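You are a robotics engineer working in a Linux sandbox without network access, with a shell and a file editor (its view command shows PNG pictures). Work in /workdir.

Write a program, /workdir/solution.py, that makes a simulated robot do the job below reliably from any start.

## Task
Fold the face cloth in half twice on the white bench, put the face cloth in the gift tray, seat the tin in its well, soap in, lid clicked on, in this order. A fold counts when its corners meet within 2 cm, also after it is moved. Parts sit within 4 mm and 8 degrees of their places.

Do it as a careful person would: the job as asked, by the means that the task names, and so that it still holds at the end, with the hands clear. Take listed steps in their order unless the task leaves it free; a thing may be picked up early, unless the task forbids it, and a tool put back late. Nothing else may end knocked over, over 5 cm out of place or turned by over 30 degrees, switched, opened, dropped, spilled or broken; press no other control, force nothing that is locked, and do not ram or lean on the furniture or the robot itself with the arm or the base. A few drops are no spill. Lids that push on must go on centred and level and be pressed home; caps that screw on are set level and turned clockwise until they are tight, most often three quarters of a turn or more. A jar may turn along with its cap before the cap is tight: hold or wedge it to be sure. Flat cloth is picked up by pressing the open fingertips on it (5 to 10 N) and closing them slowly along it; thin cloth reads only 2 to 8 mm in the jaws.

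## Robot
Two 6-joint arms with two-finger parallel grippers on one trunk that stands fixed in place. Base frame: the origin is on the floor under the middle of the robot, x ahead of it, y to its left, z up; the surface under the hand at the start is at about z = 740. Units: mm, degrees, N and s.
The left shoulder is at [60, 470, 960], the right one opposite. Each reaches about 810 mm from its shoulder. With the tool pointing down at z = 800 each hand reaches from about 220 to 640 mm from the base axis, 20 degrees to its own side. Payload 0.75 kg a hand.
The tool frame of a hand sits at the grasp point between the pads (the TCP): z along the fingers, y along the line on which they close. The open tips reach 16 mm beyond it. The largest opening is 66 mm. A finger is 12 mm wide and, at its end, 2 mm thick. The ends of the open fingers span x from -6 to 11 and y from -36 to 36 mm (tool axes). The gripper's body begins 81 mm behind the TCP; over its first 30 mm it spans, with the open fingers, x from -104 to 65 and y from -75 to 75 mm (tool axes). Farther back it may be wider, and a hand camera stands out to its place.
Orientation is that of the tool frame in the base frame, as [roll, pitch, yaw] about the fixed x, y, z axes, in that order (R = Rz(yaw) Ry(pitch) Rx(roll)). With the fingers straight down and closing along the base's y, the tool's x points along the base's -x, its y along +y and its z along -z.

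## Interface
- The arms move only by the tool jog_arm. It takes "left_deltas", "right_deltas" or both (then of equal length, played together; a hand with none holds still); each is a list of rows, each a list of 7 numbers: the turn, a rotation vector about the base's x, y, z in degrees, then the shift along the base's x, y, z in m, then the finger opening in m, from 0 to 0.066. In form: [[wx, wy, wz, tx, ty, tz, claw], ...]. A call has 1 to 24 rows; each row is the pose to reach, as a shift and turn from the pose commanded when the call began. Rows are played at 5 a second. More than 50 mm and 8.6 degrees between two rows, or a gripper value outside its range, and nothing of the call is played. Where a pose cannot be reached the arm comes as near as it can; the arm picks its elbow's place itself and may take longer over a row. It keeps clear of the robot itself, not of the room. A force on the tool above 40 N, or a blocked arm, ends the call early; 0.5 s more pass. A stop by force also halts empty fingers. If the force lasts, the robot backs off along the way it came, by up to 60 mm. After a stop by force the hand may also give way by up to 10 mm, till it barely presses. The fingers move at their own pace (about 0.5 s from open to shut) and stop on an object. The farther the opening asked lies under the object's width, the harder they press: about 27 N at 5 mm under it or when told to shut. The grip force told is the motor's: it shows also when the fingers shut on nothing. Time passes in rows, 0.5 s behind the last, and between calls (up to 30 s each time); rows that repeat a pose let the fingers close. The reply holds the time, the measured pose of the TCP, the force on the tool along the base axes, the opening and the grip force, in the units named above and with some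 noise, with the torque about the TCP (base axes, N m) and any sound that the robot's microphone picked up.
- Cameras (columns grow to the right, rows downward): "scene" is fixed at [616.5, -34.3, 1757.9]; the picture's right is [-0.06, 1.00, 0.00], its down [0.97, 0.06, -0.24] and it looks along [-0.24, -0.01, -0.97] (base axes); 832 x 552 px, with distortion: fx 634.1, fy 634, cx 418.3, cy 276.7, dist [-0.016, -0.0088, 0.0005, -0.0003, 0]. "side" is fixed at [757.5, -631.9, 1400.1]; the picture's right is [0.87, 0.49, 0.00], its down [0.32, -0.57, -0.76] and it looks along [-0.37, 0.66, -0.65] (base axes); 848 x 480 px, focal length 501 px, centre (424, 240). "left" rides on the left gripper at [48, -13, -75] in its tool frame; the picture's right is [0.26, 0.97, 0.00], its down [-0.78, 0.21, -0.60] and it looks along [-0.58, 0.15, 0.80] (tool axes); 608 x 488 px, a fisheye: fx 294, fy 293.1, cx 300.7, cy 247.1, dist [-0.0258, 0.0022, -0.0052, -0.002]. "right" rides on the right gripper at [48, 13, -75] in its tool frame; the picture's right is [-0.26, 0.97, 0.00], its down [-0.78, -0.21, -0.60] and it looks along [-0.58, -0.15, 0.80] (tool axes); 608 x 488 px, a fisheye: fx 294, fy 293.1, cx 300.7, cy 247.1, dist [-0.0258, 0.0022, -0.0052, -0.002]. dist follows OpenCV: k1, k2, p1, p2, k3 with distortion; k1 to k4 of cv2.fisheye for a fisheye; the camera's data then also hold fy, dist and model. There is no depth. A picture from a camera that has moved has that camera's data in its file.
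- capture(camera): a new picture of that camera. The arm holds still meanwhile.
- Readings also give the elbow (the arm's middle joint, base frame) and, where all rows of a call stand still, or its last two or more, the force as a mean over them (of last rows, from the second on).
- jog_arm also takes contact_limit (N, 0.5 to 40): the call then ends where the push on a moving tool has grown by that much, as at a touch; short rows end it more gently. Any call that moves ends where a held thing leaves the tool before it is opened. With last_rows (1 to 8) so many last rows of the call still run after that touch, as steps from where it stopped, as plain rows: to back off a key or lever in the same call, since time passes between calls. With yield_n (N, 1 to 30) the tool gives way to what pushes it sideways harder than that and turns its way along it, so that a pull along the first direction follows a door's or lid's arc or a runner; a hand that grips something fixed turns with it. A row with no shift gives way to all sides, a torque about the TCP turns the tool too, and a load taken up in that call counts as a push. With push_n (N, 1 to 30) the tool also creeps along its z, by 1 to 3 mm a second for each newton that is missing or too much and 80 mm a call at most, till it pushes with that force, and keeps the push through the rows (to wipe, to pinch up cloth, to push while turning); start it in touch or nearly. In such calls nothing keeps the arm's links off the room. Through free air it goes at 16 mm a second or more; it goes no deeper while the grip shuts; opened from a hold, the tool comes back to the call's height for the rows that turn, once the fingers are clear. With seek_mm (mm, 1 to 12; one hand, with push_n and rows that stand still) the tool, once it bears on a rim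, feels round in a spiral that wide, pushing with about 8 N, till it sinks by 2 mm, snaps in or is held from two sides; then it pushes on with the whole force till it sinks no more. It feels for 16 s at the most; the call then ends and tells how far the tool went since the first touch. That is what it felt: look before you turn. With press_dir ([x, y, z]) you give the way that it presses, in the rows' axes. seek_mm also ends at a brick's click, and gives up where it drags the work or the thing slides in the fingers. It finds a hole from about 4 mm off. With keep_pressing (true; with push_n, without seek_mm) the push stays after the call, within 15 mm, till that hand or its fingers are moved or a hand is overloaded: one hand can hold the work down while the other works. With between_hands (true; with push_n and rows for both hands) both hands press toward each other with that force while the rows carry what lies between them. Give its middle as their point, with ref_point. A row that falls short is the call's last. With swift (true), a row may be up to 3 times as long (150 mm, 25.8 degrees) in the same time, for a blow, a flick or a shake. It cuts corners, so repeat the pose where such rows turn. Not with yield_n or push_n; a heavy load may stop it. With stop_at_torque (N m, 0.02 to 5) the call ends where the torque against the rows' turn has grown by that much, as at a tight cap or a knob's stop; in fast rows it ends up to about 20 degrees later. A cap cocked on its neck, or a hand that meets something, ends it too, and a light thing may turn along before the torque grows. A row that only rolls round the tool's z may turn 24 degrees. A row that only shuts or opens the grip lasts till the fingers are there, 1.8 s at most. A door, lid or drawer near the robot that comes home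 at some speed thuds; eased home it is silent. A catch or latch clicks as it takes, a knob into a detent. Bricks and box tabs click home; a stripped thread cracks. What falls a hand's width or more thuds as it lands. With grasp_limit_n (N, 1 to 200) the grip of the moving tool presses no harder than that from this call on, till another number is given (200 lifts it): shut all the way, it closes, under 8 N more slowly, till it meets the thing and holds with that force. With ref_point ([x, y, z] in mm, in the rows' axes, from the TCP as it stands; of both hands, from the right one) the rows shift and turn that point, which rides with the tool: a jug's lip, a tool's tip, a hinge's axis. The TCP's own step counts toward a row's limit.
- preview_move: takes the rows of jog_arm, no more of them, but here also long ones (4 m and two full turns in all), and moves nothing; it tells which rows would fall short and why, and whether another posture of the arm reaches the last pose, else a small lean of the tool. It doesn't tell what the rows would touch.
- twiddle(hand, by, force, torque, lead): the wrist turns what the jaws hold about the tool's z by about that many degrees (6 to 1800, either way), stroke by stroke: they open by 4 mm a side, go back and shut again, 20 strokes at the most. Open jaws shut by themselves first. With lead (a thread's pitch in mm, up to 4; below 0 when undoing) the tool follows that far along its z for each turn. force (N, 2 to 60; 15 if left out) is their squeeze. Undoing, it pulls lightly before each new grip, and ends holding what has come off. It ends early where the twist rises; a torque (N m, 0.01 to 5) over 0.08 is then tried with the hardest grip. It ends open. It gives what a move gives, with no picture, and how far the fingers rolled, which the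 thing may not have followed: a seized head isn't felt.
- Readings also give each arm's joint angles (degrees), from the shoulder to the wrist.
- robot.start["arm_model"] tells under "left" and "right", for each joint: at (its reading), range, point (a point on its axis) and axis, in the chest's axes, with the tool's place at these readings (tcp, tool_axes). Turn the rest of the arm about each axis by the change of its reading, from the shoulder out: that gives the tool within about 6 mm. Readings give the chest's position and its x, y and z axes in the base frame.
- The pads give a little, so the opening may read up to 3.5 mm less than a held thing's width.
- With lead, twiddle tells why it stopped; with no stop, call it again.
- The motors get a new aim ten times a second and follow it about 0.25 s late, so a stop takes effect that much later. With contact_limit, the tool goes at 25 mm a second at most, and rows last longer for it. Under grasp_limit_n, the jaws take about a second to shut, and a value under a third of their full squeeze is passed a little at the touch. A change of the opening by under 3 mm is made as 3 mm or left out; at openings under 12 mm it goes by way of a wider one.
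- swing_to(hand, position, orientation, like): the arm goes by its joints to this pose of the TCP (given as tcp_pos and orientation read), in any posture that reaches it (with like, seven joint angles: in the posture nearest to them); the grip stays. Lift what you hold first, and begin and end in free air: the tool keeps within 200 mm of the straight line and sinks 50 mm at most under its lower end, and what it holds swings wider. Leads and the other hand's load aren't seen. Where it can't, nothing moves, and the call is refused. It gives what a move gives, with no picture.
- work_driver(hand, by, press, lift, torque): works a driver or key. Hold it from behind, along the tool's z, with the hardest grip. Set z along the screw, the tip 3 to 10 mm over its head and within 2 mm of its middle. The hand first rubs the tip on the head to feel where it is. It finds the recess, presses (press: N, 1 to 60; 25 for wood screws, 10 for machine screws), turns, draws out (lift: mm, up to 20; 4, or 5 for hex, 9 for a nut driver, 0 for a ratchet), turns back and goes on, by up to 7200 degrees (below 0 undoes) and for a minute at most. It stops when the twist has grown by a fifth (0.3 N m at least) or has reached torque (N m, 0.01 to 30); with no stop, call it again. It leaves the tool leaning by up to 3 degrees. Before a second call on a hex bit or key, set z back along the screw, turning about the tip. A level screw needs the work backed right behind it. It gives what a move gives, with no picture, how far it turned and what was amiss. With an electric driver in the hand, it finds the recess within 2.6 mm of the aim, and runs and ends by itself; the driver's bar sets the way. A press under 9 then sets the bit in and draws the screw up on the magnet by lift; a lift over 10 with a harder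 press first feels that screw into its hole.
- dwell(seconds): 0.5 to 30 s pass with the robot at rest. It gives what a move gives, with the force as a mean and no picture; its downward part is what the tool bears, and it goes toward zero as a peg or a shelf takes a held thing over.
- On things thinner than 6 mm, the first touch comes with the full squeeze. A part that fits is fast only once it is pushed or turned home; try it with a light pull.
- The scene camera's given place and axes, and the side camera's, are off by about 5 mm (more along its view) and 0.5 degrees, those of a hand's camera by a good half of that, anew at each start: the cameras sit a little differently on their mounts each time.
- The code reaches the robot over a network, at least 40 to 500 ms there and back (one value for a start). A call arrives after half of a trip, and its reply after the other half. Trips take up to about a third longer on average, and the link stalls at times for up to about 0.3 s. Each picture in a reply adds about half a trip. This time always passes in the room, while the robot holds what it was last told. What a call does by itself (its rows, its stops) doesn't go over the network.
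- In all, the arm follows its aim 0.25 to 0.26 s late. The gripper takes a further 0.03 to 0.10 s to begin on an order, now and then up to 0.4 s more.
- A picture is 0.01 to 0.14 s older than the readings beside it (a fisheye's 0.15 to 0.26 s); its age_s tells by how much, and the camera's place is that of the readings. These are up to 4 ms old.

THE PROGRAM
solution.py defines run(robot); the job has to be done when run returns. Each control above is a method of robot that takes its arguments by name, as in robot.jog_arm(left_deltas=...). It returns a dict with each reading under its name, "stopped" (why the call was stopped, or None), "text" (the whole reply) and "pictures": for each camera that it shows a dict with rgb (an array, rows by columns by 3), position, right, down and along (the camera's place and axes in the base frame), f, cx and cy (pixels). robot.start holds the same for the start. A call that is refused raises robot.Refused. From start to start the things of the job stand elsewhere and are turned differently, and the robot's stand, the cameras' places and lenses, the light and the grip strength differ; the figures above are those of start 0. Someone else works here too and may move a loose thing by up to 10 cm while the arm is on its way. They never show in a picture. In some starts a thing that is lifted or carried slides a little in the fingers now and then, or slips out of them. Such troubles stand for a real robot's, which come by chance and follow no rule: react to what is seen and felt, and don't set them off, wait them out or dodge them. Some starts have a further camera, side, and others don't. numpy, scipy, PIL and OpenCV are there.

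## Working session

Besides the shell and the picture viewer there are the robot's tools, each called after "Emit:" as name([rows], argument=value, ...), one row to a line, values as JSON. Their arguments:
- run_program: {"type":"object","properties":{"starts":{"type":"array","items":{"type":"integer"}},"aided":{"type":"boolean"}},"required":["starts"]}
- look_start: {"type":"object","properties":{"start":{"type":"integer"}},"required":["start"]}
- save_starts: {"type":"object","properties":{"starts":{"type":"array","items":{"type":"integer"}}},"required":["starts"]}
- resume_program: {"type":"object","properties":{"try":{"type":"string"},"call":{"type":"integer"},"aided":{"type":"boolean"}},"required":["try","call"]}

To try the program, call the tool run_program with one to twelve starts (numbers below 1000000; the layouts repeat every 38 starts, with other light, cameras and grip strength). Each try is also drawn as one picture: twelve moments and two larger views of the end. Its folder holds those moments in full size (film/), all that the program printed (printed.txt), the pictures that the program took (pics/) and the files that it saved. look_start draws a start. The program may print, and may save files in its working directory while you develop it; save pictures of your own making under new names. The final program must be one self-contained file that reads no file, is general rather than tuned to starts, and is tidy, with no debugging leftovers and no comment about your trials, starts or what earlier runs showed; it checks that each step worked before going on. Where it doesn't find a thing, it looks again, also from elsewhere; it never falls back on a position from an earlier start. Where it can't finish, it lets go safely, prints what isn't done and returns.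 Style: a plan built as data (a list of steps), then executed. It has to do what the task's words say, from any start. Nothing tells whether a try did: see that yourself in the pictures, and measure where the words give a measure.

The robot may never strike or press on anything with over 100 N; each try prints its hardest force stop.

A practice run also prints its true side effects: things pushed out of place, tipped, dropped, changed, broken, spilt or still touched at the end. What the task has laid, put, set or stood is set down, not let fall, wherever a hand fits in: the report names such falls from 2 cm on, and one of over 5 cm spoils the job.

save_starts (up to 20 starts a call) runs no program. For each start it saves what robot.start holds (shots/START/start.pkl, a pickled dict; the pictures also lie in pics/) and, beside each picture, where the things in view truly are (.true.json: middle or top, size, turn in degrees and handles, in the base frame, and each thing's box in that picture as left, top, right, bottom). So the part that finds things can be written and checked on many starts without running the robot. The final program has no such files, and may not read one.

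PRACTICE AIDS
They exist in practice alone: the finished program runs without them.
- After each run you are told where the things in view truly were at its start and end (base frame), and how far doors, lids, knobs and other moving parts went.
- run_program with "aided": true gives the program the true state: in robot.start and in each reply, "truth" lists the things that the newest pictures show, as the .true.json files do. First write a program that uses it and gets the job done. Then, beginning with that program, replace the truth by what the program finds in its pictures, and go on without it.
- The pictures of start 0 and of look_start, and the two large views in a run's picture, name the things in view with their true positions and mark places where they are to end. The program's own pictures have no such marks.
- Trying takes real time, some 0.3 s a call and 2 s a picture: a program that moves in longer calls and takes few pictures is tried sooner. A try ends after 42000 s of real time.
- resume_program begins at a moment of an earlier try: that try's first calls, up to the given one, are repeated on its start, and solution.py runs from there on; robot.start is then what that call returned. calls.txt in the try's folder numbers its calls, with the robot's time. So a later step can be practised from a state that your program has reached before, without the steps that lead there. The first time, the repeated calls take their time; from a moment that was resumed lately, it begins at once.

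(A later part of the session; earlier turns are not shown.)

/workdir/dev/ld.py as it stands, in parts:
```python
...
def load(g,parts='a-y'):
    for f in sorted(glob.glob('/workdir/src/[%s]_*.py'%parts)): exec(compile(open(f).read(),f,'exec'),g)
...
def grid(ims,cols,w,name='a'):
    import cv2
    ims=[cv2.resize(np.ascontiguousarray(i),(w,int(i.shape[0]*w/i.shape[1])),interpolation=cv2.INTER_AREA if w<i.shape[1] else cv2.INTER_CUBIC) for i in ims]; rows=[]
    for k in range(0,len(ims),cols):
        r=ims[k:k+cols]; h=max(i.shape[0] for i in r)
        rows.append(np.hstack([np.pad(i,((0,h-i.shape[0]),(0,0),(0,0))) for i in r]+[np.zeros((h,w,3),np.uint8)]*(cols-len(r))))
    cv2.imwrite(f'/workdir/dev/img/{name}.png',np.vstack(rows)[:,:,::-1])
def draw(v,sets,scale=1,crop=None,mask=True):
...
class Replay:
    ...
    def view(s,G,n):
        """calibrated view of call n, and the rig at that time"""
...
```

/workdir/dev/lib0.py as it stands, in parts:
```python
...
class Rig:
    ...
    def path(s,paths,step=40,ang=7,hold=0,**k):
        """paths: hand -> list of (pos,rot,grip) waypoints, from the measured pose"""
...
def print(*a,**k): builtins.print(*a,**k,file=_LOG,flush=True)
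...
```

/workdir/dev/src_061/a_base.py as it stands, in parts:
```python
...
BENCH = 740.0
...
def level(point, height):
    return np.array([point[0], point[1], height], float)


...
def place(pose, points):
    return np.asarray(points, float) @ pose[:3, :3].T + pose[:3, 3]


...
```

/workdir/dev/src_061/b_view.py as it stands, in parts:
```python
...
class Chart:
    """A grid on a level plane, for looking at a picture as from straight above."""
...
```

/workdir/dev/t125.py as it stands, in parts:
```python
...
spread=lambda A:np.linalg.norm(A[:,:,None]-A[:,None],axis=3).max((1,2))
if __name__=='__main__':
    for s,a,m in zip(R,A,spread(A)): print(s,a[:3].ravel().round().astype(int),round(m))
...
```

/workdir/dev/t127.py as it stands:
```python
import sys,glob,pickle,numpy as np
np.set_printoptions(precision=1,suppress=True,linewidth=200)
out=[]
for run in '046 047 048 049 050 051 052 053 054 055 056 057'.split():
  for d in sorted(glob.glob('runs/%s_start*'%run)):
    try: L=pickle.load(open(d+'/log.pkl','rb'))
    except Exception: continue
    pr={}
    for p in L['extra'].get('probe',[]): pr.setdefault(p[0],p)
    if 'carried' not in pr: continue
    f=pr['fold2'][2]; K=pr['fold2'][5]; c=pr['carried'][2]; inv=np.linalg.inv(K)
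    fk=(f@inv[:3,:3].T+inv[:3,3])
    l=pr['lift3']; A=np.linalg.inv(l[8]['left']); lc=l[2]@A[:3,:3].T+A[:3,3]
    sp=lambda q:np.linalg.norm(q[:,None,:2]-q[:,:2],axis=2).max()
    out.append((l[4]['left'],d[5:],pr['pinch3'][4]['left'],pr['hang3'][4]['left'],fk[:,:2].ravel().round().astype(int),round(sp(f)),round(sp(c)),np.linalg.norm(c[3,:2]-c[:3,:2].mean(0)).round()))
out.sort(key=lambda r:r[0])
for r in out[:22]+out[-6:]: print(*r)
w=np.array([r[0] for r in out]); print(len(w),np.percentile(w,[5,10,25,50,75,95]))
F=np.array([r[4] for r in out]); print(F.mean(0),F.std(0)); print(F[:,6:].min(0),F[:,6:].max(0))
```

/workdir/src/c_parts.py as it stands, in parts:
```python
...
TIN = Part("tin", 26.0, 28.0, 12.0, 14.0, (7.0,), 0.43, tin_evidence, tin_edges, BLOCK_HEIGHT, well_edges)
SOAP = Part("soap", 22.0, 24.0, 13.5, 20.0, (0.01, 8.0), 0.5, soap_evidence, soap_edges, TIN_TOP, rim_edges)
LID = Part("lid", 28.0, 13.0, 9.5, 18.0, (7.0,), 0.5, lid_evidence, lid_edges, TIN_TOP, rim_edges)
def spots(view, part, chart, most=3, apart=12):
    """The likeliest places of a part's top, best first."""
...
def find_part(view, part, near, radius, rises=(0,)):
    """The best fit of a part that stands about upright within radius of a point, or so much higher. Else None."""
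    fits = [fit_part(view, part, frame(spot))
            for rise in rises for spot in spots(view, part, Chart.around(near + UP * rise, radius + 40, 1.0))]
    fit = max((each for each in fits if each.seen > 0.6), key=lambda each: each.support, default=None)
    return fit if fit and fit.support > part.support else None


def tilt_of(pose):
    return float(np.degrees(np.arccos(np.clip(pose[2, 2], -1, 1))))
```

Emit:
run_program(starts=[2546,2549,2552,2555,2558,2561,2564,2568,2571,2574,2577,2580], aided=true)

```text
start 2546: the program ran to its end; ended at 474 s after 234 calls; force stops 0; side effects: none; picture: runs/065_start2546/film.png
truly, at the start (base frame, mm): face cloth middle [528.0, -172.0, 743.0], its own corners [[333.0, -66.0, 743.0], [420.0, -355.0, 743.0], [712.0, -274.0, 743.0], [626.0, 15.0, 743.0]], 100% lying open; white bench top [680.0, 190.0, 740.0], turned -90.0 degrees; gift tray top [572.0, 247.0, 745.0], turned -95.0 degrees; gift tray middle [569.0, 210.0, 754.0], turned -95.0 degrees; soap tin middle [330.0, 313.0, 760.0], turned -129.0 degrees; round soap middle [366.0, 205.0, 758.0], turned 90.0 degrees; soap tin lid middle [318.0, 130.0, 752.0], turned -172.0 degrees; tin board middle [366.0, 205.0, 743.0], turned -90.0 degrees; folded yellow t-shirt middle [504.0, 556.0, 775.0], turned -89.0 degrees; folded yellow t-shirt middle [521.0, 561.0, 755.0], turned -91.0 degrees; shirt board middle [510.0, 560.0, 743.0], turned -90.0 degrees
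truly, at the end (base frame, mm): face cloth middle [528.0, -172.0, 743.0], its own corners [[333.0, -66.0, 743.0], [420.0, -355.0, 743.0], [712.0, -274.0, 743.0], [626.0, 15.0, 743.0]], 100% lying open; white bench top [680.0, 190.0, 740.0], turned -90.0 degrees; gift tray top [572.0, 247.0, 745.0], turned -95.0 degrees; gift tray middle [569.0, 210.0, 754.0], turned -95.0 degrees; soap tin middle [400.0, 213.0, 760.0], turned 36.0 degrees; round soap middle [425.0, 90.0, 761.0], turned -104.0 degrees; soap tin lid middle [475.0, 112.0, 769.0], turned -38.0 degrees; tin board middle [366.0, 205.0, 743.0], turned -90.0 degrees; folded yellow t-shirt middle [504.0, 556.0, 775.0], turned -89.0 degrees; folded yellow t-shirt middle [521.0, 561.0, 755.0], turned -91.0 degrees; shirt board middle [510.0, 560.0, 743.0], turned -90.0 degrees
t z28 t50; [tin has moved] t z18 t10; [ stopped: stopped in r] [ stopped: stopped in r] s z22 t94; t z42 t0; l z12 t0; t z20 t0; [soap has moved] [soap has moved] t z20 t0; l z29 t16;

start 2549: the program ran to its end; ended at 428 s after 199 calls; force stops 0; side effects: none; picture: runs/065_start2549/film.png
truly, at the start (base frame, mm): face cloth middle [547.0, -192.0, 743.0], its own corners [[358.0, -76.0, 743.0], [430.0, -370.0, 743.0], [726.0, -303.0, 743.0], [654.0, -10.0, 743.0]], 100% lying open; white bench top [680.0, 190.0, 740.0], turned -90.0 degrees; gift tray top [585.0, 233.0, 745.0], turned -105.0 degrees; gift tray middle [575.0, 197.0, 754.0], turned -105.0 degrees; soap tin middle [311.0, 336.0, 758.0], turned 29.0 degrees; round soap middle [366.0, 205.0, 758.0], turned 90.0 degrees; soap tin lid middle [332.0, 109.0, 752.0], turned -157.0 degrees; tin board middle [366.0, 205.0, 743.0], turned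 -90.0 degrees; folded yellow t-shirt middle [503.0, 556.0, 775.0], turned -89.0 degrees; folded yellow t-shirt middle [520.0, 561.0, 755.0], turned -91.0 degrees; shirt board middle [510.0, 560.0, 743.0], turned -90.0 degrees
truly, at the end (base frame, mm): face cloth middle [547.0, -192.0, 743.0], its own corners [[358.0, -76.0, 743.0], [430.0, -370.0, 743.0], [726.0, -303.0, 743.0], [654.0, -10.0, 743.0]], 100% lying open; white bench top [680.0, 190.0, 740.0], turned -90.0 degrees; gift tray top [591.0, 233.0, 745.0], turned -104.0 degrees; gift tray middle [582.0, 196.0, 754.0], turned -104.0 degrees; soap tin middle [459.0, 151.0, 782.0], turned 147.0 degrees; round soap middle [389.0, 150.0, 758.0], turned 150.0 degrees; soap tin lid middle [337.0, 104.0, 752.0], turned -140.0 degrees; folded yellow t-shirt middle [503.0, 556.0, 775.0], turned -89.0 degrees; folded yellow t-shirt middle [520.0, 561.0, 755.0], turned -91.0 degrees; shirt board middle [510.0, 560.0, 743.0], turned -90.0 degrees; tin board middle [366.0, 210.0, 743.0], turned -90.0 degrees
t z20 t0; [ stopped: stopped in r] t z18 t11; t z29 t54; s z18 t0; [tin was not found] l z25 t28; s z18 t0; l z12 t0;

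start 2552: the program ran to its end; ended at 331 s after 171 calls; force stops 0; side effects: none; picture: runs/065_start2552/film.png
truly, at the start (base frame, mm): face cloth middle [519.0, -187.0, 743.0], its own corners [[384.0, -12.0, 743.0], [345.0, -311.0, 743.0], [646.0, -355.0, 743.0], [684.0, -56.0, 743.0]], 100% lying open; white bench top [680.0, 190.0, 740.0], turned -90.0 degrees; gift tray top [579.0, 236.0, 745.0], turned -94.0 degrees; gift tray middle [577.0, 199.0, 754.0], turned -94.0 degrees; soap tin middle [333.0, 311.0, 760.0], turned 63.0 degrees; round soap middle [366.0, 205.0, 758.0], turned 90.0 degrees; soap tin lid middle [315.0, 105.0, 751.0], turned 104.0 degrees; tin board middle [366.0, 205.0, 743.0], turned -90.0 degrees; folded yellow t-shirt middle [504.0, 556.0, 775.0], turned -89.0 degrees; folded yellow t-shirt middle [521.0, 561.0, 755.0], turned -91.0 degrees; shirt board middle [510.0, 560.0, 743.0], turned -90.0 degrees
truly, at the end (base frame, mm): face cloth middle [519.0, -187.0, 743.0], its own corners [[384.0, -12.0, 743.0], [345.0, -311.0, 743.0], [646.0, -355.0, 743.0], [684.0, -56.0, 743.0]], 100% lying open; white bench top [680.0, 190.0, 740.0], turned -90.0 degrees; gift tray top [579.0, 236.0, 745.0], turned -94.0 degrees; gift tray middle [577.0, 199.0, 754.0], turned -94.0 degrees; soap tin middle [379.0, 169.0, 760.0], turned 39.0 degrees; round soap middle [381.0, 170.0, 761.0], turned -165.0 degrees; soap tin lid middle [430.0, 107.0, 750.0], turned -161.0 degrees; folded yellow t-shirt middle [504.0, 556.0, 775.0], turned -89.0 degrees; folded yellow t-shirt middle [521.0, 561.0, 755.0], turned -91.0 degrees; shirt board middle [510.0, 560.0, 743.0], turned -90.0 degrees; tin board middle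 [366.0, 205.0, 743.0], turned -90.0 degrees
t z17 t7; t z32 t38; [tin was not found] [soap has moved] s z15 t10; l z12 t0; s z21 t0; l z10 t7;

start 2555: the program ran to its end; ended at 296 s after 166 calls; force stops 0; side effects: none; picture: runs/065_start2555/film.png
truly, at the start (base frame, mm): face cloth middle [456.0, -69.0, 743.0], its own corners [[299.0, 87.0, 743.0], [300.0, -215.0, 743.0], [604.0, -219.0, 743.0], [602.0, 83.0, 743.0]], 100% lying open; white bench top [630.0, 290.0, 740.0], turned -90.0 degrees; gift tray top [521.0, 356.0, 745.0], turned -91.0 degrees; gift tray middle [520.0, 318.0, 754.0], turned -91.0 degrees; soap tin middle [289.0, 445.0, 759.0], turned -29.0 degrees; round soap middle [316.0, 305.0, 758.0], turned 90.0 degrees; soap tin lid middle [274.0, 185.0, 751.0], turned -123.0 degrees; tin board middle [316.0, 305.0, 743.0], turned -90.0 degrees; folded yellow t-shirt middle [454.0, 656.0, 775.0], turned -89.0 degrees; folded yellow t-shirt middle [471.0, 661.0, 755.0], turned -91.0 degrees; shirt board middle [460.0, 660.0, 743.0], turned -90.0 degrees
truly, at the end (base frame, mm): face cloth middle [456.0, -69.0, 743.0], its own corners [[299.0, 87.0, 743.0], [300.0, -215.0, 743.0], [604.0, -219.0, 743.0], [602.0, 83.0, 743.0]], 100% lying open; white bench top [630.0, 290.0, 740.0], turned -90.0 degrees; gift tray top [521.0, 356.0, 745.0], turned -91.0 degrees; gift tray middle [520.0, 318.0, 754.0], turned -91.0 degrees; soap tin middle [350.0, 340.0, 760.0], turned -13.0 degrees; round soap middle [442.0, 219.0, 767.0], turned 178.0 degrees; soap tin lid middle [420.0, 219.0, 778.0], turned 72.0 degrees; tin board middle [316.0, 305.0, 743.0], turned -90.0 degrees; folded yellow t-shirt middle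 [454.0, 656.0, 775.0], turned -89.0 degrees; folded yellow t-shirt middle [471.0, 661.0, 755.0], turned -91.0 degrees; shirt board middle [460.0, 660.0, 743.0], turned -90.0 degrees
t z31 t32; [tin was not found] s z35 t29; l z39 t10; [soap was not found] l z38 t15;

start 2558: the program ran to its end; ended at 575 s after 287 calls; force stops 0; side effects: none; picture: runs/065_start2558/film.png
truly, at the start (base frame, mm): face cloth middle [496.0, -126.0, 743.0], its own corners [[314.0, 1.0, 743.0], [368.0, -296.0, 743.0], [668.0, -248.0, 743.0], [614.0, 49.0, 743.0]], 100% lying open; white bench top [680.0, 240.0, 740.0], turned -90.0 degrees; gift tray top [584.0, 296.0, 745.0], turned -96.0 degrees; gift tray middle [580.0, 259.0, 754.0], turned -96.0 degrees; soap tin middle [366.0, 345.0, 760.0], turned 90.0 degrees; round soap middle [366.0, 255.0, 758.0], turned 90.0 degrees; soap tin lid middle [332.0, 175.0, 752.0], turned -69.0 degrees; tin board middle [366.0, 255.0, 743.0], turned -90.0 degrees; folded yellow t-shirt middle [504.0, 606.0, 775.0], turned -89.0 degrees; folded yellow t-shirt middle [521.0, 611.0, 755.0], turned -91.0 degrees; shirt board middle [510.0, 610.0, 743.0], turned -90.0 degrees
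truly, at the end (base frame, mm): face cloth middle [496.0, -126.0, 743.0], its own corners [[314.0, 1.0, 743.0], [368.0, -296.0, 743.0], [668.0, -248.0, 743.0], [614.0, 49.0, 743.0]], 100% lying open; white bench top [680.0, 240.0, 740.0], turned -90.0 degrees; gift tray top [584.0, 296.0, 745.0], turned -96.0 degrees; gift tray middle [580.0, 259.0, 754.0], turned -96.0 degrees; soap tin middle [415.0, 243.0, 759.0], turned 91.0 degrees; round soap middle [425.0, 191.0, 755.0], turned 143.0 degrees; soap tin lid middle [397.0, 179.0, 764.0], turned -106.0 degrees; tin board middle [366.0, 255.0, 743.0], turned -90.0 degrees; folded yellow t-shirt middle [504.0, 606.0, 775.0], turned -89.0 degrees; folded yellow t-shirt middle [521.0, 611.0, 755.0], turned -91.0 degrees; shirt board middle [510.0, 610.0, 743.0], turned -90.0 degrees
t z18 t10; [ stopped: stopped in r] t z32 t38; [tin has moved] [tin has moved] [ stopped: stopped in r] [ stopped: stopped in r] t z14 t0; l z12 t0; t z35 t16; [ stopped: stopped in r] s z15 t10; t z19 t12; l z24 t25;

start 2561: the program ran to its end; ended at 422 s after 212 calls; force stops 0; side effects: none; picture: runs/065_start2561/film.png
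truly, at the start (base frame, mm): face cloth middle [480.0, -226.0, 743.0], its own corners [[315.0, -78.0, 743.0], [332.0, -380.0, 743.0], [636.0, -368.0, 743.0], [618.0, -66.0, 743.0]], 100% lying open; white bench top [680.0, 190.0, 740.0], turned -90.0 degrees; gift tray top [572.0, 248.0, 745.0], turned -85.0 degrees; gift tray middle [575.0, 211.0, 754.0], turned -85.0 degrees; soap tin middle [332.0, 336.0, 760.0], turned -1.0 degrees; round soap middle [349.0, 230.0, 758.0], turned 88.0 degrees; soap tin lid middle [347.0, 140.0, 752.0], turned 88.0 degrees; tin board middle [349.0, 230.0, 743.0], turned -92.0 degrees; folded yellow t-shirt middle [504.0, 556.0, 775.0], turned -89.0 degrees; folded yellow t-shirt middle [521.0, 561.0, 755.0], turned -91.0 degrees; shirt board middle [510.0, 560.0, 743.0], turned -90.0 degrees
truly, at the end (base frame, mm): face cloth middle [480.0, -226.0, 743.0], its own corners [[315.0, -78.0, 743.0], [332.0, -380.0, 743.0], [636.0, -368.0, 743.0], [618.0, -66.0, 743.0]], 100% lying open; white bench top [680.0, 190.0, 740.0], turned -90.0 degrees; gift tray top [572.0, 248.0, 745.0], turned -85.0 degrees; gift tray middle [575.0, 211.0, 754.0], turned -85.0 degrees; soap tin middle [354.0, 281.0, 760.0], turned 30.0 degrees; round soap middle [523.0, 99.0, 767.0], turned 159.0 degrees; soap tin lid middle [527.0, 101.0, 775.0], turned 136.0 degrees; folded yellow t-shirt middle [504.0, 556.0, 775.0], turned -89.0 degrees; folded yellow t-shirt middle [521.0, 561.0, 755.0], turned -91.0 degrees; shirt board middle [510.0, 560.0, 743.0], turned -90.0 degrees; tin board middle [349.0, 230.0, 743.0], turned -92.0 degrees
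t z42 t0; t z14 t0; [tin has moved] t z14 t0; s z40 t0; t z20 t0; l z13 t13; t z52 t7; [soap was not found] t z20 t0; l z35 t7;

start 2564: the program ran to its end; ended at 353 s after 223 calls; force stops 0; side effects: none; picture: runs/065_start2564/film.png
truly, at the start (base frame, mm): face cloth middle [524.0, -122.0, 743.0], its own corners [[344.0, 7.0, 743.0], [394.0, -291.0, 743.0], [694.0, -246.0, 743.0], [644.0, 51.0, 743.0]], 100% lying open; white bench top [730.0, 290.0, 740.0], turned -90.0 degrees; gift tray top [631.0, 326.0, 745.0], turned -85.0 degrees; gift tray middle [634.0, 289.0, 754.0], turned -85.0 degrees; soap tin middle [392.0, 443.0, 760.0], turned 78.0 degrees; round soap middle [410.0, 316.0, 758.0], turned 91.0 degrees; soap tin lid middle [388.0, 181.0, 751.0], turned 86.0 degrees; tin board middle [410.0, 316.0, 743.0], turned -89.0 degrees; folded yellow t-shirt middle [554.0, 656.0, 775.0], turned -89.0 degrees
truly, at the end (base frame, mm): face cloth middle [524.0, -122.0, 743.0], its own corners [[344.0, 7.0, 743.0], [394.0, -291.0, 743.0], [694.0, -246.0, 743.0], [644.0, 51.0, 743.0]], 100% lying open; white bench top [730.0, 290.0, 740.0], turned -90.0 degrees; gift tray top [631.0, 326.0, 745.0], turned -85.0 degrees; gift tray middle [634.0, 289.0, 754.0], turned -85.0 degrees; soap tin middle [583.0, 177.0, 769.0], turned 63.0 degrees; round soap middle [508.0, 182.0, 752.0], turned 116.0 degrees; soap tin lid middle [393.0, 3.0, 752.0], turned 118.0 degrees; tin board middle [410.0, 316.0, 743.0], turned -89.0 degrees; folded yellow t-shirt middle [554.0, 656.0, 775.0], turned -89.0 degrees; folded yellow t-shirt middle [571.0, 661.0, 755.0], turned -91.0 degrees; shirt board middle [560.0, 660.0, 743.0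], turned -90.0 degrees
t z42 t0; t z18 t9; [ stopped: stopped in r] t z20 t14; s z12 t0; t z29 t0; l z45 t15; [tin was not found] s z12 t0; [lid has moved] [lid lay askew and has ]

start 2568: the program ran to its end; ended at 432 s after 238 calls; force stops 0; side effects: none; picture: runs/065_start2568/film.png
truly, at the start (base frame, mm): face cloth middle [517.0, -96.0, 743.0], its own corners [[343.0, 41.0, 743.0], [379.0, -259.0, 743.0], [682.0, -228.0, 743.0], [645.0, 72.0, 743.0]], 100% lying open; white bench top [680.0, 240.0, 740.0], turned -90.0 degrees; gift tray top [558.0, 285.0, 745.0], turned -95.0 degrees; gift tray middle [555.0, 247.0, 754.0], turned -95.0 degrees; soap tin middle [339.0, 369.0, 760.0], turned -118.0 degrees; round soap middle [361.0, 248.0, 758.0], turned 92.0 degrees; soap tin lid middle [337.0, 126.0, 752.0], turned 68.0 degrees; tin board middle [361.0, 248.0, 743.0], turned -88.0 degrees; folded yellow t-shirt middle [503.0, 606.0, 775.0], turned -89.0 degrees; folded yellow t-shirt middle [520.0, 611.0, 755.0], turned -91.0 degrees
truly, at the end (base frame, mm): face cloth middle [517.0, -96.0, 743.0], its own corners [[343.0, 41.0, 743.0], [379.0, -259.0, 743.0], [682.0, -228.0, 743.0], [645.0, 72.0, 743.0]], 100% lying open; white bench top [680.0, 240.0, 740.0], turned -90.0 degrees; gift tray top [562.0, 285.0, 745.0], turned -95.0 degrees; gift tray middle [558.0, 248.0, 754.0], turned -95.0 degrees; soap tin middle [478.0, 204.0, 771.0], turned 6.0 degrees; round soap middle [453.0, 156.0, 776.0], turned -177.0 degrees; soap tin lid middle [418.0, 141.0, 771.0], turned 124.0 degrees; tin board middle [361.0, 248.0, 743.0], turned -88.0 degrees; folded yellow t-shirt middle [503.0, 606.0, 775.0], turned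 -89.0 degrees; folded yellow t-shirt middle [520.0, 611.0, 755.0], turned -91.0 degrees; shirt board middle [510.0, 610.0, 743.0], turned -90.0 degrees
t z20 t0; [ stopped: stopped in r] [ stopped: stopped in r] t z30 t28; [ stopped: stopped in r] s z18 t0; [ stopped: stopped in r] t z28 t39; l z12 t0; [tin was not found] s z37 t40; l z31 t122;

start 2571: the program ran to its end; ended at 306 s after 194 calls; force stops 0; side effects: none; picture: runs/065_start2571/film.png
truly, at the start (base frame, mm): face cloth middle [550.0, -177.0, 743.0], its own corners [[342.0, -100.0, 743.0], [470.0, -374.0, 743.0], [747.0, -251.0, 743.0], [620.0, 22.0, 743.0]], 100% lying open; white bench top [680.0, 190.0, 740.0], turned -90.0 degrees; gift tray top [563.0, 239.0, 745.0], turned -92.0 degrees; gift tray middle [561.0, 201.0, 754.0], turned -92.0 degrees; soap tin middle [333.0, 354.0, 758.0], turned 178.0 degrees; round soap middle [366.0, 205.0, 758.0], turned 90.0 degrees; soap tin lid middle [318.0, 123.0, 752.0], turned 29.0 degrees; tin board middle [366.0, 205.0, 743.0], turned -90.0 degrees
truly, at the end (base frame, mm): face cloth middle [550.0, -177.0, 743.0], its own corners [[342.0, -100.0, 743.0], [470.0, -374.0, 743.0], [747.0, -251.0, 743.0], [620.0, 22.0, 743.0]], 100% lying open; white bench top [680.0, 190.0, 740.0], turned -90.0 degrees; gift tray top [563.0, 239.0, 745.0], turned -92.0 degrees; gift tray middle [561.0, 201.0, 754.0], turned -92.0 degrees; soap tin middle [391.0, 161.0, 760.0], turned -146.0 degrees; round soap middle [394.0, 226.0, 768.0], turned -144.0 degrees; soap tin lid middle [349.0, -21.0, 746.0], turned -66.0 degrees; folded yellow t-shirt middle [504.0, 556.0, 775.0], turned -89.0 degrees; folded yellow t-shirt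 middle [521.0, 561.0, 755.0], turned -91.0 degrees; shirt board middle [510.0, 560.0, 743.0], turned -90.0 degrees; tin board middle [366.0, 205.0, 743.0], turned -90.0 degrees
[ stopped: stopped in r] t z32 t35; [tin was not found] s z28 t94; l z26 t49; [soap was not found] [lid has moved] [lid lay askew and has ]

start 2574: the program ran to its end; ended at 403 s after 234 calls; force stops 0; side effects: none; picture: runs/065_start2574/film.png
truly, at the start (base frame, mm): face cloth middle [498.0, -128.0, 743.0], its own corners [[294.0, -43.0, 743.0], [409.0, -322.0, 743.0], [692.0, -212.0, 743.0], [577.0, 67.0, 743.0]], 100% lying open; white bench top [680.0, 240.0, 740.0], turned -90.0 degrees; gift tray top [566.0, 284.0, 745.0], turned -97.0 degrees; gift tray middle [561.0, 247.0, 754.0], turned -97.0 degrees; soap tin middle [313.0, 328.0, 758.0], turned 12.0 degrees; round soap middle [366.0, 255.0, 758.0], turned 90.0 degrees; soap tin lid middle [366.0, 165.0, 752.0], turned 90.0 degrees; tin board middle [366.0, 255.0, 743.0], turned -90.0 degrees; folded yellow t-shirt middle [503.0, 606.0, 775.0], turned -89.0 degrees; folded yellow t-shirt middle [520.0, 611.0, 755.0], turned -91.0 degrees; shirt board middle [510.0, 610.0, 743.0], turned -90.0 degrees
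truly, at the end (base frame, mm): face cloth middle [498.0, -128.0, 743.0], its own corners [[294.0, -43.0, 743.0], [409.0, -322.0, 743.0], [692.0, -212.0, 743.0], [577.0, 67.0, 743.0]], 100% lying open; white bench top [680.0, 240.0, 740.0], turned -90.0 degrees; gift tray top [570.0, 284.0, 745.0], turned -96.0 degrees; gift tray middle [566.0, 246.0, 754.0], turned -96.0 degrees; soap tin middle [294.0, 252.0, 754.0], turned 143.0 degrees; round soap middle [420.0, 177.0, 761.0], turned -92.0 degrees; soap tin lid middle [489.0, 146.0, 761.0], turned 109.0 degrees; folded yellow t-shirt middle [503.0, 606.0, 775.0], turned -89.0 degrees; folded yellow t-shirt middle [520.0, 611.0, 755.0], turned -91.0 degrees; shirt board middle [510.0, 610.0, 743.0], turned -90.0 degrees; tin board middle [366.0, 255.0, 743.0], turned -90.0 degrees
t z28 t21; t z29 t57; [tin has moved] t z19 t11; s z18 t0; t z20 t0; l z23 t23; t z29 t0; s z22 t94; t z14 t0; l z21 t0;

start 2577: the program ran to its end; ended at 323 s after 189 calls; force stops 0; side effects: none; picture: runs/065_start2577/film.png
truly, at the start (base frame, mm): face cloth middle [434.0, -138.0, 743.0], its own corners [[293.0, 33.0, 743.0], [265.0, -268.0, 743.0], [566.0, -302.0, 743.0], [594.0, -1.0, 743.0]], 100% lying open; white bench top [630.0, 240.0, 740.0], turned -90.0 degrees; gift tray top [518.0, 281.0, 745.0], turned -93.0 degrees; gift tray middle [516.0, 243.0, 754.0], turned -93.0 degrees; soap tin middle [284.0, 339.0, 760.0], turned 95.0 degrees; round soap middle [307.0, 265.0, 758.0], turned 86.0 degrees; soap tin lid middle [301.0, 175.0, 752.0], turned 86.0 degrees; tin board middle [307.0, 265.0, 743.0], turned -94.0 degrees; folded yellow t-shirt middle [453.0, 606.0, 775.0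], turned -89.0 degrees; folded yellow t-shirt middle [470.0, 611.0, 755.0], turned -91.0 degrees; shirt board middle [460.0, 610.0, 743.0], turned -90.0 degrees
truly, at the end (base frame, mm): face cloth middle [434.0, -138.0, 743.0], its own corners [[293.0, 33.0, 743.0], [265.0, -268.0, 743.0], [566.0, -302.0, 743.0], [594.0, -1.0, 743.0]], 100% lying open; white bench top [630.0, 240.0, 740.0], turned -90.0 degrees; gift tray top [524.0, 281.0, 745.0], turned -92.0 degrees; gift tray middle [523.0, 243.0, 754.0], turned -92.0 degrees; soap tin middle [391.0, 157.0, 765.0], turned -92.0 degrees; round soap middle [355.0, 160.0, 769.0], turned 169.0 degrees; soap tin lid middle [339.0, 163.0, 754.0], turned 141.0 degrees; folded yellow t-shirt middle [453.0, 606.0, 775.0], turned -89.0 degrees; folded yellow t-shirt middle [470.0, 611.0, 755.0], turned -91.0 degrees; shirt board middle [460.0, 610.0, 743.0], turned -90.0 degrees; tin board middle [307.0, 265.0, 743.0], turned -94.0 degrees
t z17 t8; t z29 t0; t z17 t8; s z18 t0; t z26 t90; l z12 t11; [tin was not found] s z29 t15; [lid was not found]

start 2580: the program ran to its end; ended at 359 s after 213 calls; force stops 0; side effects: none; picture: runs/065_start2580/film.png
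truly, at the start (base frame, mm): face cloth middle [495.0, -196.0, 743.0], its own corners [[304.0, -83.0, 743.0], [381.0, -375.0, 743.0], [676.0, -304.0, 743.0], [599.0, -12.0, 743.0]], 100% lying open; white bench top [680.0, 190.0, 740.0], turned -90.0 degrees; gift tray top [560.0, 247.0, 745.0], turned -95.0 degrees; gift tray middle [557.0, 209.0, 754.0], turned -95.0 degrees; soap tin middle [348.0, 319.0, 760.0], turned -130.0 degrees; round soap middle [366.0, 205.0, 758.0], turned 90.0 degrees; soap tin lid middle [335.0, 85.0, 751.0], turned 18.0 degrees; tin board middle [366.0, 205.0, 743.0], turned -90.0 degrees; folded yellow t-shirt middle [503.0, 556.0, 775.0], turned -89.0 degrees; folded yellow t-shirt middle [520.0, 561.0, 755.0], turned -91.0 degrees; shirt board middle [510.0, 560.0, 743.0], turned -90.0 degrees
truly, at the end (base frame, mm): face cloth middle [495.0, -196.0, 743.0], its own corners [[304.0, -83.0, 743.0], [381.0, -375.0, 743.0], [676.0, -304.0, 743.0], [599.0, -12.0, 743.0]], 100% lying open; white bench top [680.0, 190.0, 740.0], turned -90.0 degrees; gift tray top [560.0, 247.0, 745.0], turned -95.0 degrees; gift tray middle [557.0, 209.0, 754.0], turned -95.0 degrees; soap tin middle [347.0, 300.0, 760.0], turned -30.0 degrees; round soap middle [399.0, 138.0, 758.0], turned 159.0 degrees; soap tin lid middle [391.0, 117.0, 765.0], turned 72.0 degrees; tin board middle [366.0, 205.0, 743.0], turned -90.0 degrees; folded yellow t-shirt middle [503.0, 556.0, 775.0], turned -89.0 degrees; folded yellow t-shirt middle [520.0, 561.0, 755.0], turned -91.0 degrees; shirt board middle [510.0, 560.0, 743.0], turned -90.0 degrees
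t z14 t180; [tin has moved] [tin has moved] [tin has moved] [tin has moved] s z18 t0; [tin has moved] [tin has moved] l z12 t0; [tin has moved] [tin has moved] s z18 t0; t z20 t180; l z25 t28;
```

```bash
cd /workdir && cp dev/sol_063.py solution.py
cat > dev/t128.py <<'E'
import sys; sys.path.insert(0,'/workdir/dev')
from ld import *
G={}; load(G); G['note']=G['probe']=lambda *a,**k:None
def samples(runs=('065',),least=0):
    for run in runs:
      for d in sorted(glob.glob('/workdir/runs/%s_start*'%run)):
        R=Replay(d.split('/')[-1])
        for k,(name,t,calls,at,W,tray) in enumerate(R.d['extra'].get('drops',[])):
            if t['tilt']>=least: yield R,d[-4:]+'.%d'%k,name,t,G['place'](W,t['centre']),calls,at,tray
if __name__=='__main__':
    ims=[]
    for R,tag,name,t,c,calls,at,tray in samples(least=20):
        print(tag,name,t['tilt'],c,len(calls),(at-c).round())
        if name not in sys.argv[1:]: continue
        import cv2
        for n in (calls+calls[:1]*3)[:4]:
            v,_=R.view(G,n); r=36 if not v.fisheye else 75
            im=cv2.resize(draw(v,[],1,(c,r),mask=False),(200,200),interpolation=cv2.INTER_CUBIC); cv2.putText(im,'%s %d'%(tag,t['tilt']),(2,14),0,.5,(255,0,0)); ims.append(im)
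    grid(ims,8,200)
E
python3 dev/t128.py tin; grep -h "stopped in" runs/065_start*/out.txt | cut -c1-150 | head -20
```

```text
2546.0 tin 50 [427.16 126.6  768.  ] 4 [ 77. -14.  38.]
2546.2 soap 94 [422.16 109.6  762.  ] 4 [33. 14. 47.]
2549.2 tin 54 [430.38 136.75 769.  ] 4 [ 71. -26.  36.]
2549.4 lid 28 [383.38 129.75 765.  ] 4 [70. -5. 35.]
2552.1 tin 38 [392.45 179.98 772.  ] 4 [ 20. -41.  37.]
2555.0 tin 32 [338.45 332.2  771.  ] 4 [ 12. -75.  39.]
2555.1 soap 29 [418.45 218.2  775.  ] 4 [42. -4. 37.]
2558.1 tin 38 [380.22 290.14 772.  ] 4 [ 15. -31.  40.]
2558.7 lid 25 [394.22 181.14 764.  ] 4 [19.  4. 32.]
2568.1 tin 28 [386.89 292.82 770.  ] 4 [  3. -65.  46.]
2568.3 tin 39 [416.89 192.82 768.  ] 4 [ 12. -21.  42.]
2568.5 soap 40 [460.89 159.82 777.  ] 4 [46. -7. 36.]
2568.6 lid 122 [425.89 144.82 771.  ] 4 [ 4. 22. 31.]
2571.0 tin 35 [394.37 172.63 772.  ] 4 [ 16. -54.  35.]
2571.1 soap 94 [398.37 224.63 768.  ] 4 [ -5. -63.  43.]
2571.2 lid 49 [440.37 113.63 766.  ] 4 [ 44. -13.  34.]
2574.0 tin 21 [383.68 204.77 768.  ] 4 [ 17. -26.  40.]
2574.1 tin 57 [424.68 164.77 769.  ] 4 [ 74. -14.  40.]
2574.5 lid 23 [389.68 167.77 763.  ] 4 [12.  4. 35.]
2574.7 soap 94 [419.68 173.77 762.  ] 4 [ 85. -25.  50.]
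2577.4 tin 90 [366.31 157.98 766.  ] 4 [-1.  6. 41.]
2580.0 tin 180 [288.57 307.14 754.  ] 4 [ 80. -58.  59.]
2580.4 tin 180 [348.57 300.14 760.  ] 4 [ 27. -75.  52.]
2580.5 lid 28 [392.57 117.14 765.  ] 4 [54. -1. 39.]
88 jog_arm t 179.5  l n15 [381.4 202.1 821.2] F[-1.   1.1 -0.1] w15.4 stopped in row 6 (left hand): the held thing left the tool; the commanded pose i
102 jog_arm t 207.4  l n4 [422.6 170.6 815.8] F[-1.4  0.7 -0.2] w14.7 stopped in row 4 (left hand): the held thing left the tool; the commanded pose i
37 jog_arm t 74.9  l n12 [344.1 265.9 820.9] F[-1.6  0.1  0.9] w16.2 stopped in row 8 (left hand): the held thing left the tool; the commanded pose is
110 jog_arm t 214.0  l n12 [414.  120.1 811.1] F[1.1 0.1 0.2] w0.6 stopped in row 10 (left hand): the held thing left the tool; the commanded pose is 
45 jog_arm t 86.8  l n12 [381.  305.5 821.5] F[-0.1 -0.1  0.1] w15.5 stopped in row 8 (left hand): the held thing left the tool; the commanded pose is
134 jog_arm t 268.9  l n4 [366.5 254.2 810.3] F[-1.3  1.3 -0.2] w12.9 stopped in row 4 (left hand): the held thing left the tool; the commanded pose i
148 jog_arm t 297.2  l n4 [366.4 256.5 812.5] F[-2.3  0.6  0.2] w0.0 stopped in row 4 (left hand): the held thing left the tool; the commanded pose is
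215 jog_arm t 428.6  l n4 [368.5 255.2 812.6] F[-1.7  0.1  0.6] w0.4 stopped in row 4 (left hand): the held thing left the tool; the commanded pose is
56 jog_arm t 88.0  l n4 [472.8 317.5 817.6] F[-1.3  0.6  0. ] w13.0 stopped in row 4 (left hand): the held thing left the tool; the commanded pose is 
38 jog_arm t 64.7  l n4 [392.9 173.1 816.3] F[ 1.1 -0.3  0.6] w30.3 stopped in row 4 (left hand): the held thing left the tool; the commanded pose is 
52 jog_arm t 89.2  l n4 [405.  183.9 812.6] F[ 1.5 -0.3  0.2] w31.2 stopped in row 4 (left hand): the held thing left the tool; the commanded pose is 
88 jog_arm t 155.4  l n4 [363.2 245.8 813.5] F[-1.5  0.3 -0.7] w6.3 stopped in row 4 (left hand): the held thing left the tool; the commanded pose is 
117 jog_arm t 207.0  l n4 [361.8 336.2 817.5] F[ 0.7 -0.4  1.3] w30.0 stopped in row 4 (left hand): the held thing left the tool; the commanded pose i
21 jog_arm t 31.1  l n5 [331.7 355.1 818.2] F[-3.1  1.  -0.9] w0.0 stopped in row 5 (left hand): the held thing left the tool; the commanded pose is n
```

View /workdir/dev/img/a.png

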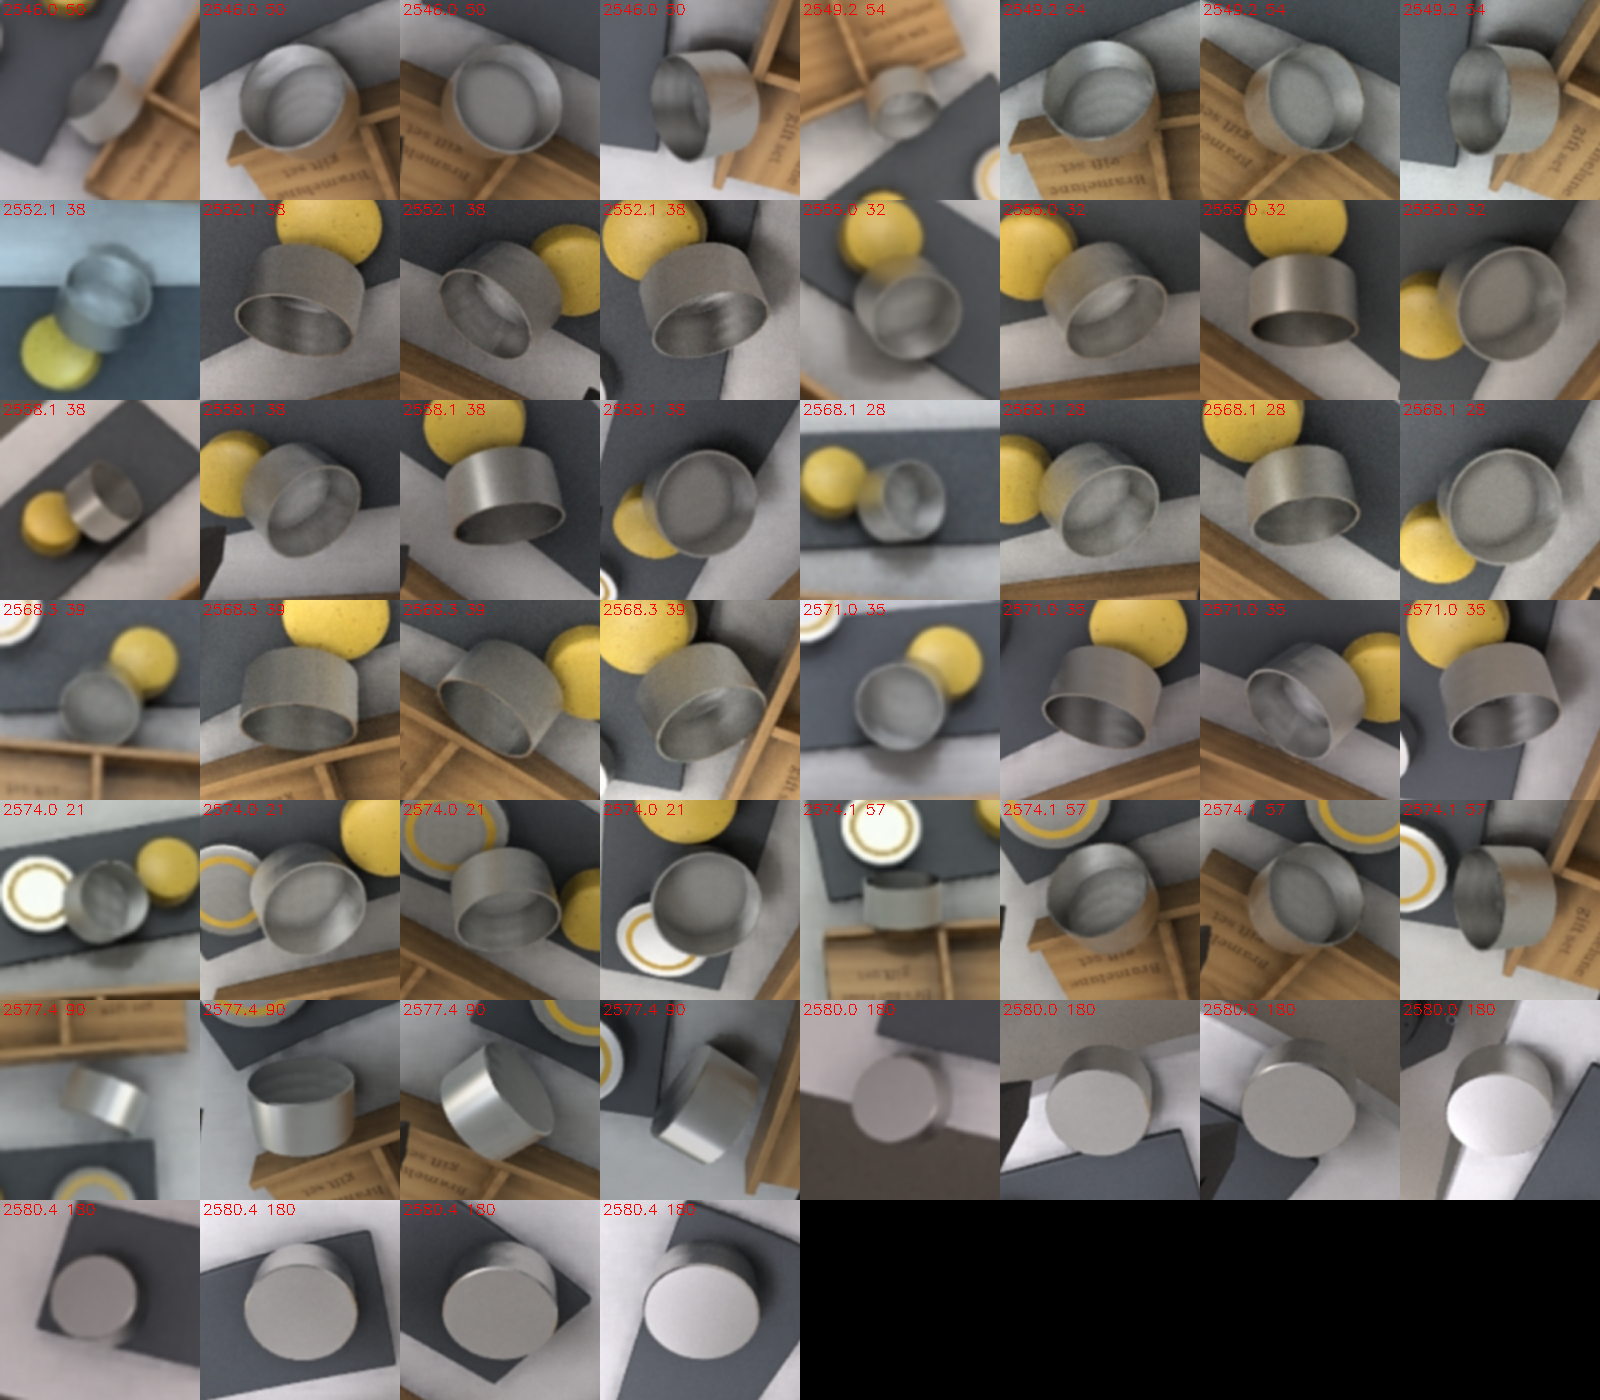

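```bash
cd /workdir && cat > dev/t129.py <<'E'
from t128 import *
globals().update({k:v for k,v in G.items() if k[0]!='_' and k not in('draw','load','start','grid')})
PARTS={'tin':TIN,'soap':SOAP,'lid':LID}
for R,tag,name,t,c,calls,at,tray in samples(least=14):
    p=PARTS[name]; v,_=R.view(G,calls[0]); s=spots(v,p,Chart(BENCH+p.height+3,2.0),8,40)
    d=[int(np.linalg.norm((q-c)[:2])) for q in s]
    out=[]
    for n in calls[1:]:
        v,_=R.view(G,n); f=find_part(v,p,level(c,BENCH+p.height+3),60)
        out.append('-' if f is None else 's%.2f t%d d%d'%(f.support,tilt_of(f.pose),np.linalg.norm(place(f.pose,(0,0,-p.height/2))-c)))
    print(tag,name,t['tilt'],d,out)
E
cd dev && python3 t129.py; python3 t128.py soap lid >/dev/null
```

```text
2546.0 tin 50 [452, 4, 675, 419, 55, 88, 179, 131] ['-', 's0.54 t21 d8', '-']
2546.2 soap 94 [2, 335, 505, 380, 444, 557, 332, 400] ['-', '-', 's0.66 t11 d6']
2546.7 lid 16 [7] ['-', '-', '-']
2549.2 tin 54 [436, 104, 64, 2, 472, 178, 190, 65] ['s0.48 t14 d11', '-', '-']
2549.4 lid 28 [2] ['s0.86 t27 d2', 's0.95 t28 d2', '-']
2552.1 tin 38 [11, 402, 58, 90, 130, 106, 141, 591] ['-', '-', '-']
2555.0 tin 32 [159, 59, 21, 66, 140, 160, 88, 77] ['-', '-', '-']
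2555.1 soap 29 [1, 327, 384, 345, 381, 393, 319, 319] ['-', '-', '-']
2555.3 lid 15 [9] ['-', '-', '-']
2558.1 tin 38 [321, 316, 156, 64, 495, 75, 857, 3] ['-', '-', 's0.48 t24 d11']
2558.4 tin 16 [2, 437, 336, 113, 142, 429, 767, 239] ['s0.43 t10 d14', 's0.53 t3 d17', '-']
2558.7 lid 25 [7] ['s0.56 t19 d12', 's0.96 t25 d1', 's0.81 t24 d6']
2564.2 tin 14 [198, 23, 282, 174, 51, 73, 684, 899] ['s0.74 t13 d3', 's0.71 t13 d4', 's0.76 t13 d2']
2564.5 lid 15 [13] ['-', '-', '-']
2568.1 tin 28 [315, 426, 174, 8, 159, 810, 310, 68] ['-', '-', 's0.58 t24 d9']
2568.3 tin 39 [4, 408, 96, 60, 342, 415, 448, 721] ['-', '-', '-']
2568.5 soap 40 [2, 346, 480, 375, 437, 521, 396, 447] ['-', '-', '-']
2568.6 lid 122 [] ['-', '-', '-']
2571.0 tin 35 [4, 406, 337, 133, 86, 368, 136, 774] ['-', '-', '-']
2571.1 soap 94 [2, 214, 425, 391, 377, 319, 395, 285] ['-', '-', '-']
2571.2 lid 49 [] ['-', '-', '-']
2574.0 tin 21 [39, 7, 399, 371, 157, 155, 569, 440] ['s0.71 t19 d3', 's0.60 t20 d4', 's0.56 t12 d12']
2574.1 tin 57 [58, 433, 349, 206, 197, 536, 474, 406] ['s0.56 t4 d61', 's0.61 t1 d63', 's0.43 t7 d56']
2574.5 lid 23 [5] ['s0.89 t22 d2', 's0.91 t22 d2', 's0.88 t22 d3']
2574.7 soap 94 [2, 320, 472, 378, 438, 439, 525, 382] ['-', '-', '-']
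2577.4 tin 90 [403, 6, 277, 441, 215, 432, 363, 346] ['s0.59 t6 d70', 's0.66 t1 d72', 's0.51 t6 d66']
2577.6 soap 15 [6, 331, 448, 399, 460, 462, 409, 536] ['s0.67 t8 d8', '-', 's0.71 t13 d3']
2580.0 tin 180 [1, 226, 321, 60, 239, 95, 713, 899] ['-', '-', 's0.48 t1 d1']
2580.4 tin 180 [2, 300, 707, 217, 450, 892, 153, 204] ['s0.52 t2 d2', 's0.55 t0 d1', 's0.49 t2 d3']
2580.5 lid 28 [1] ['s0.85 t26 d3', 's0.94 t26 d1', '-']
```

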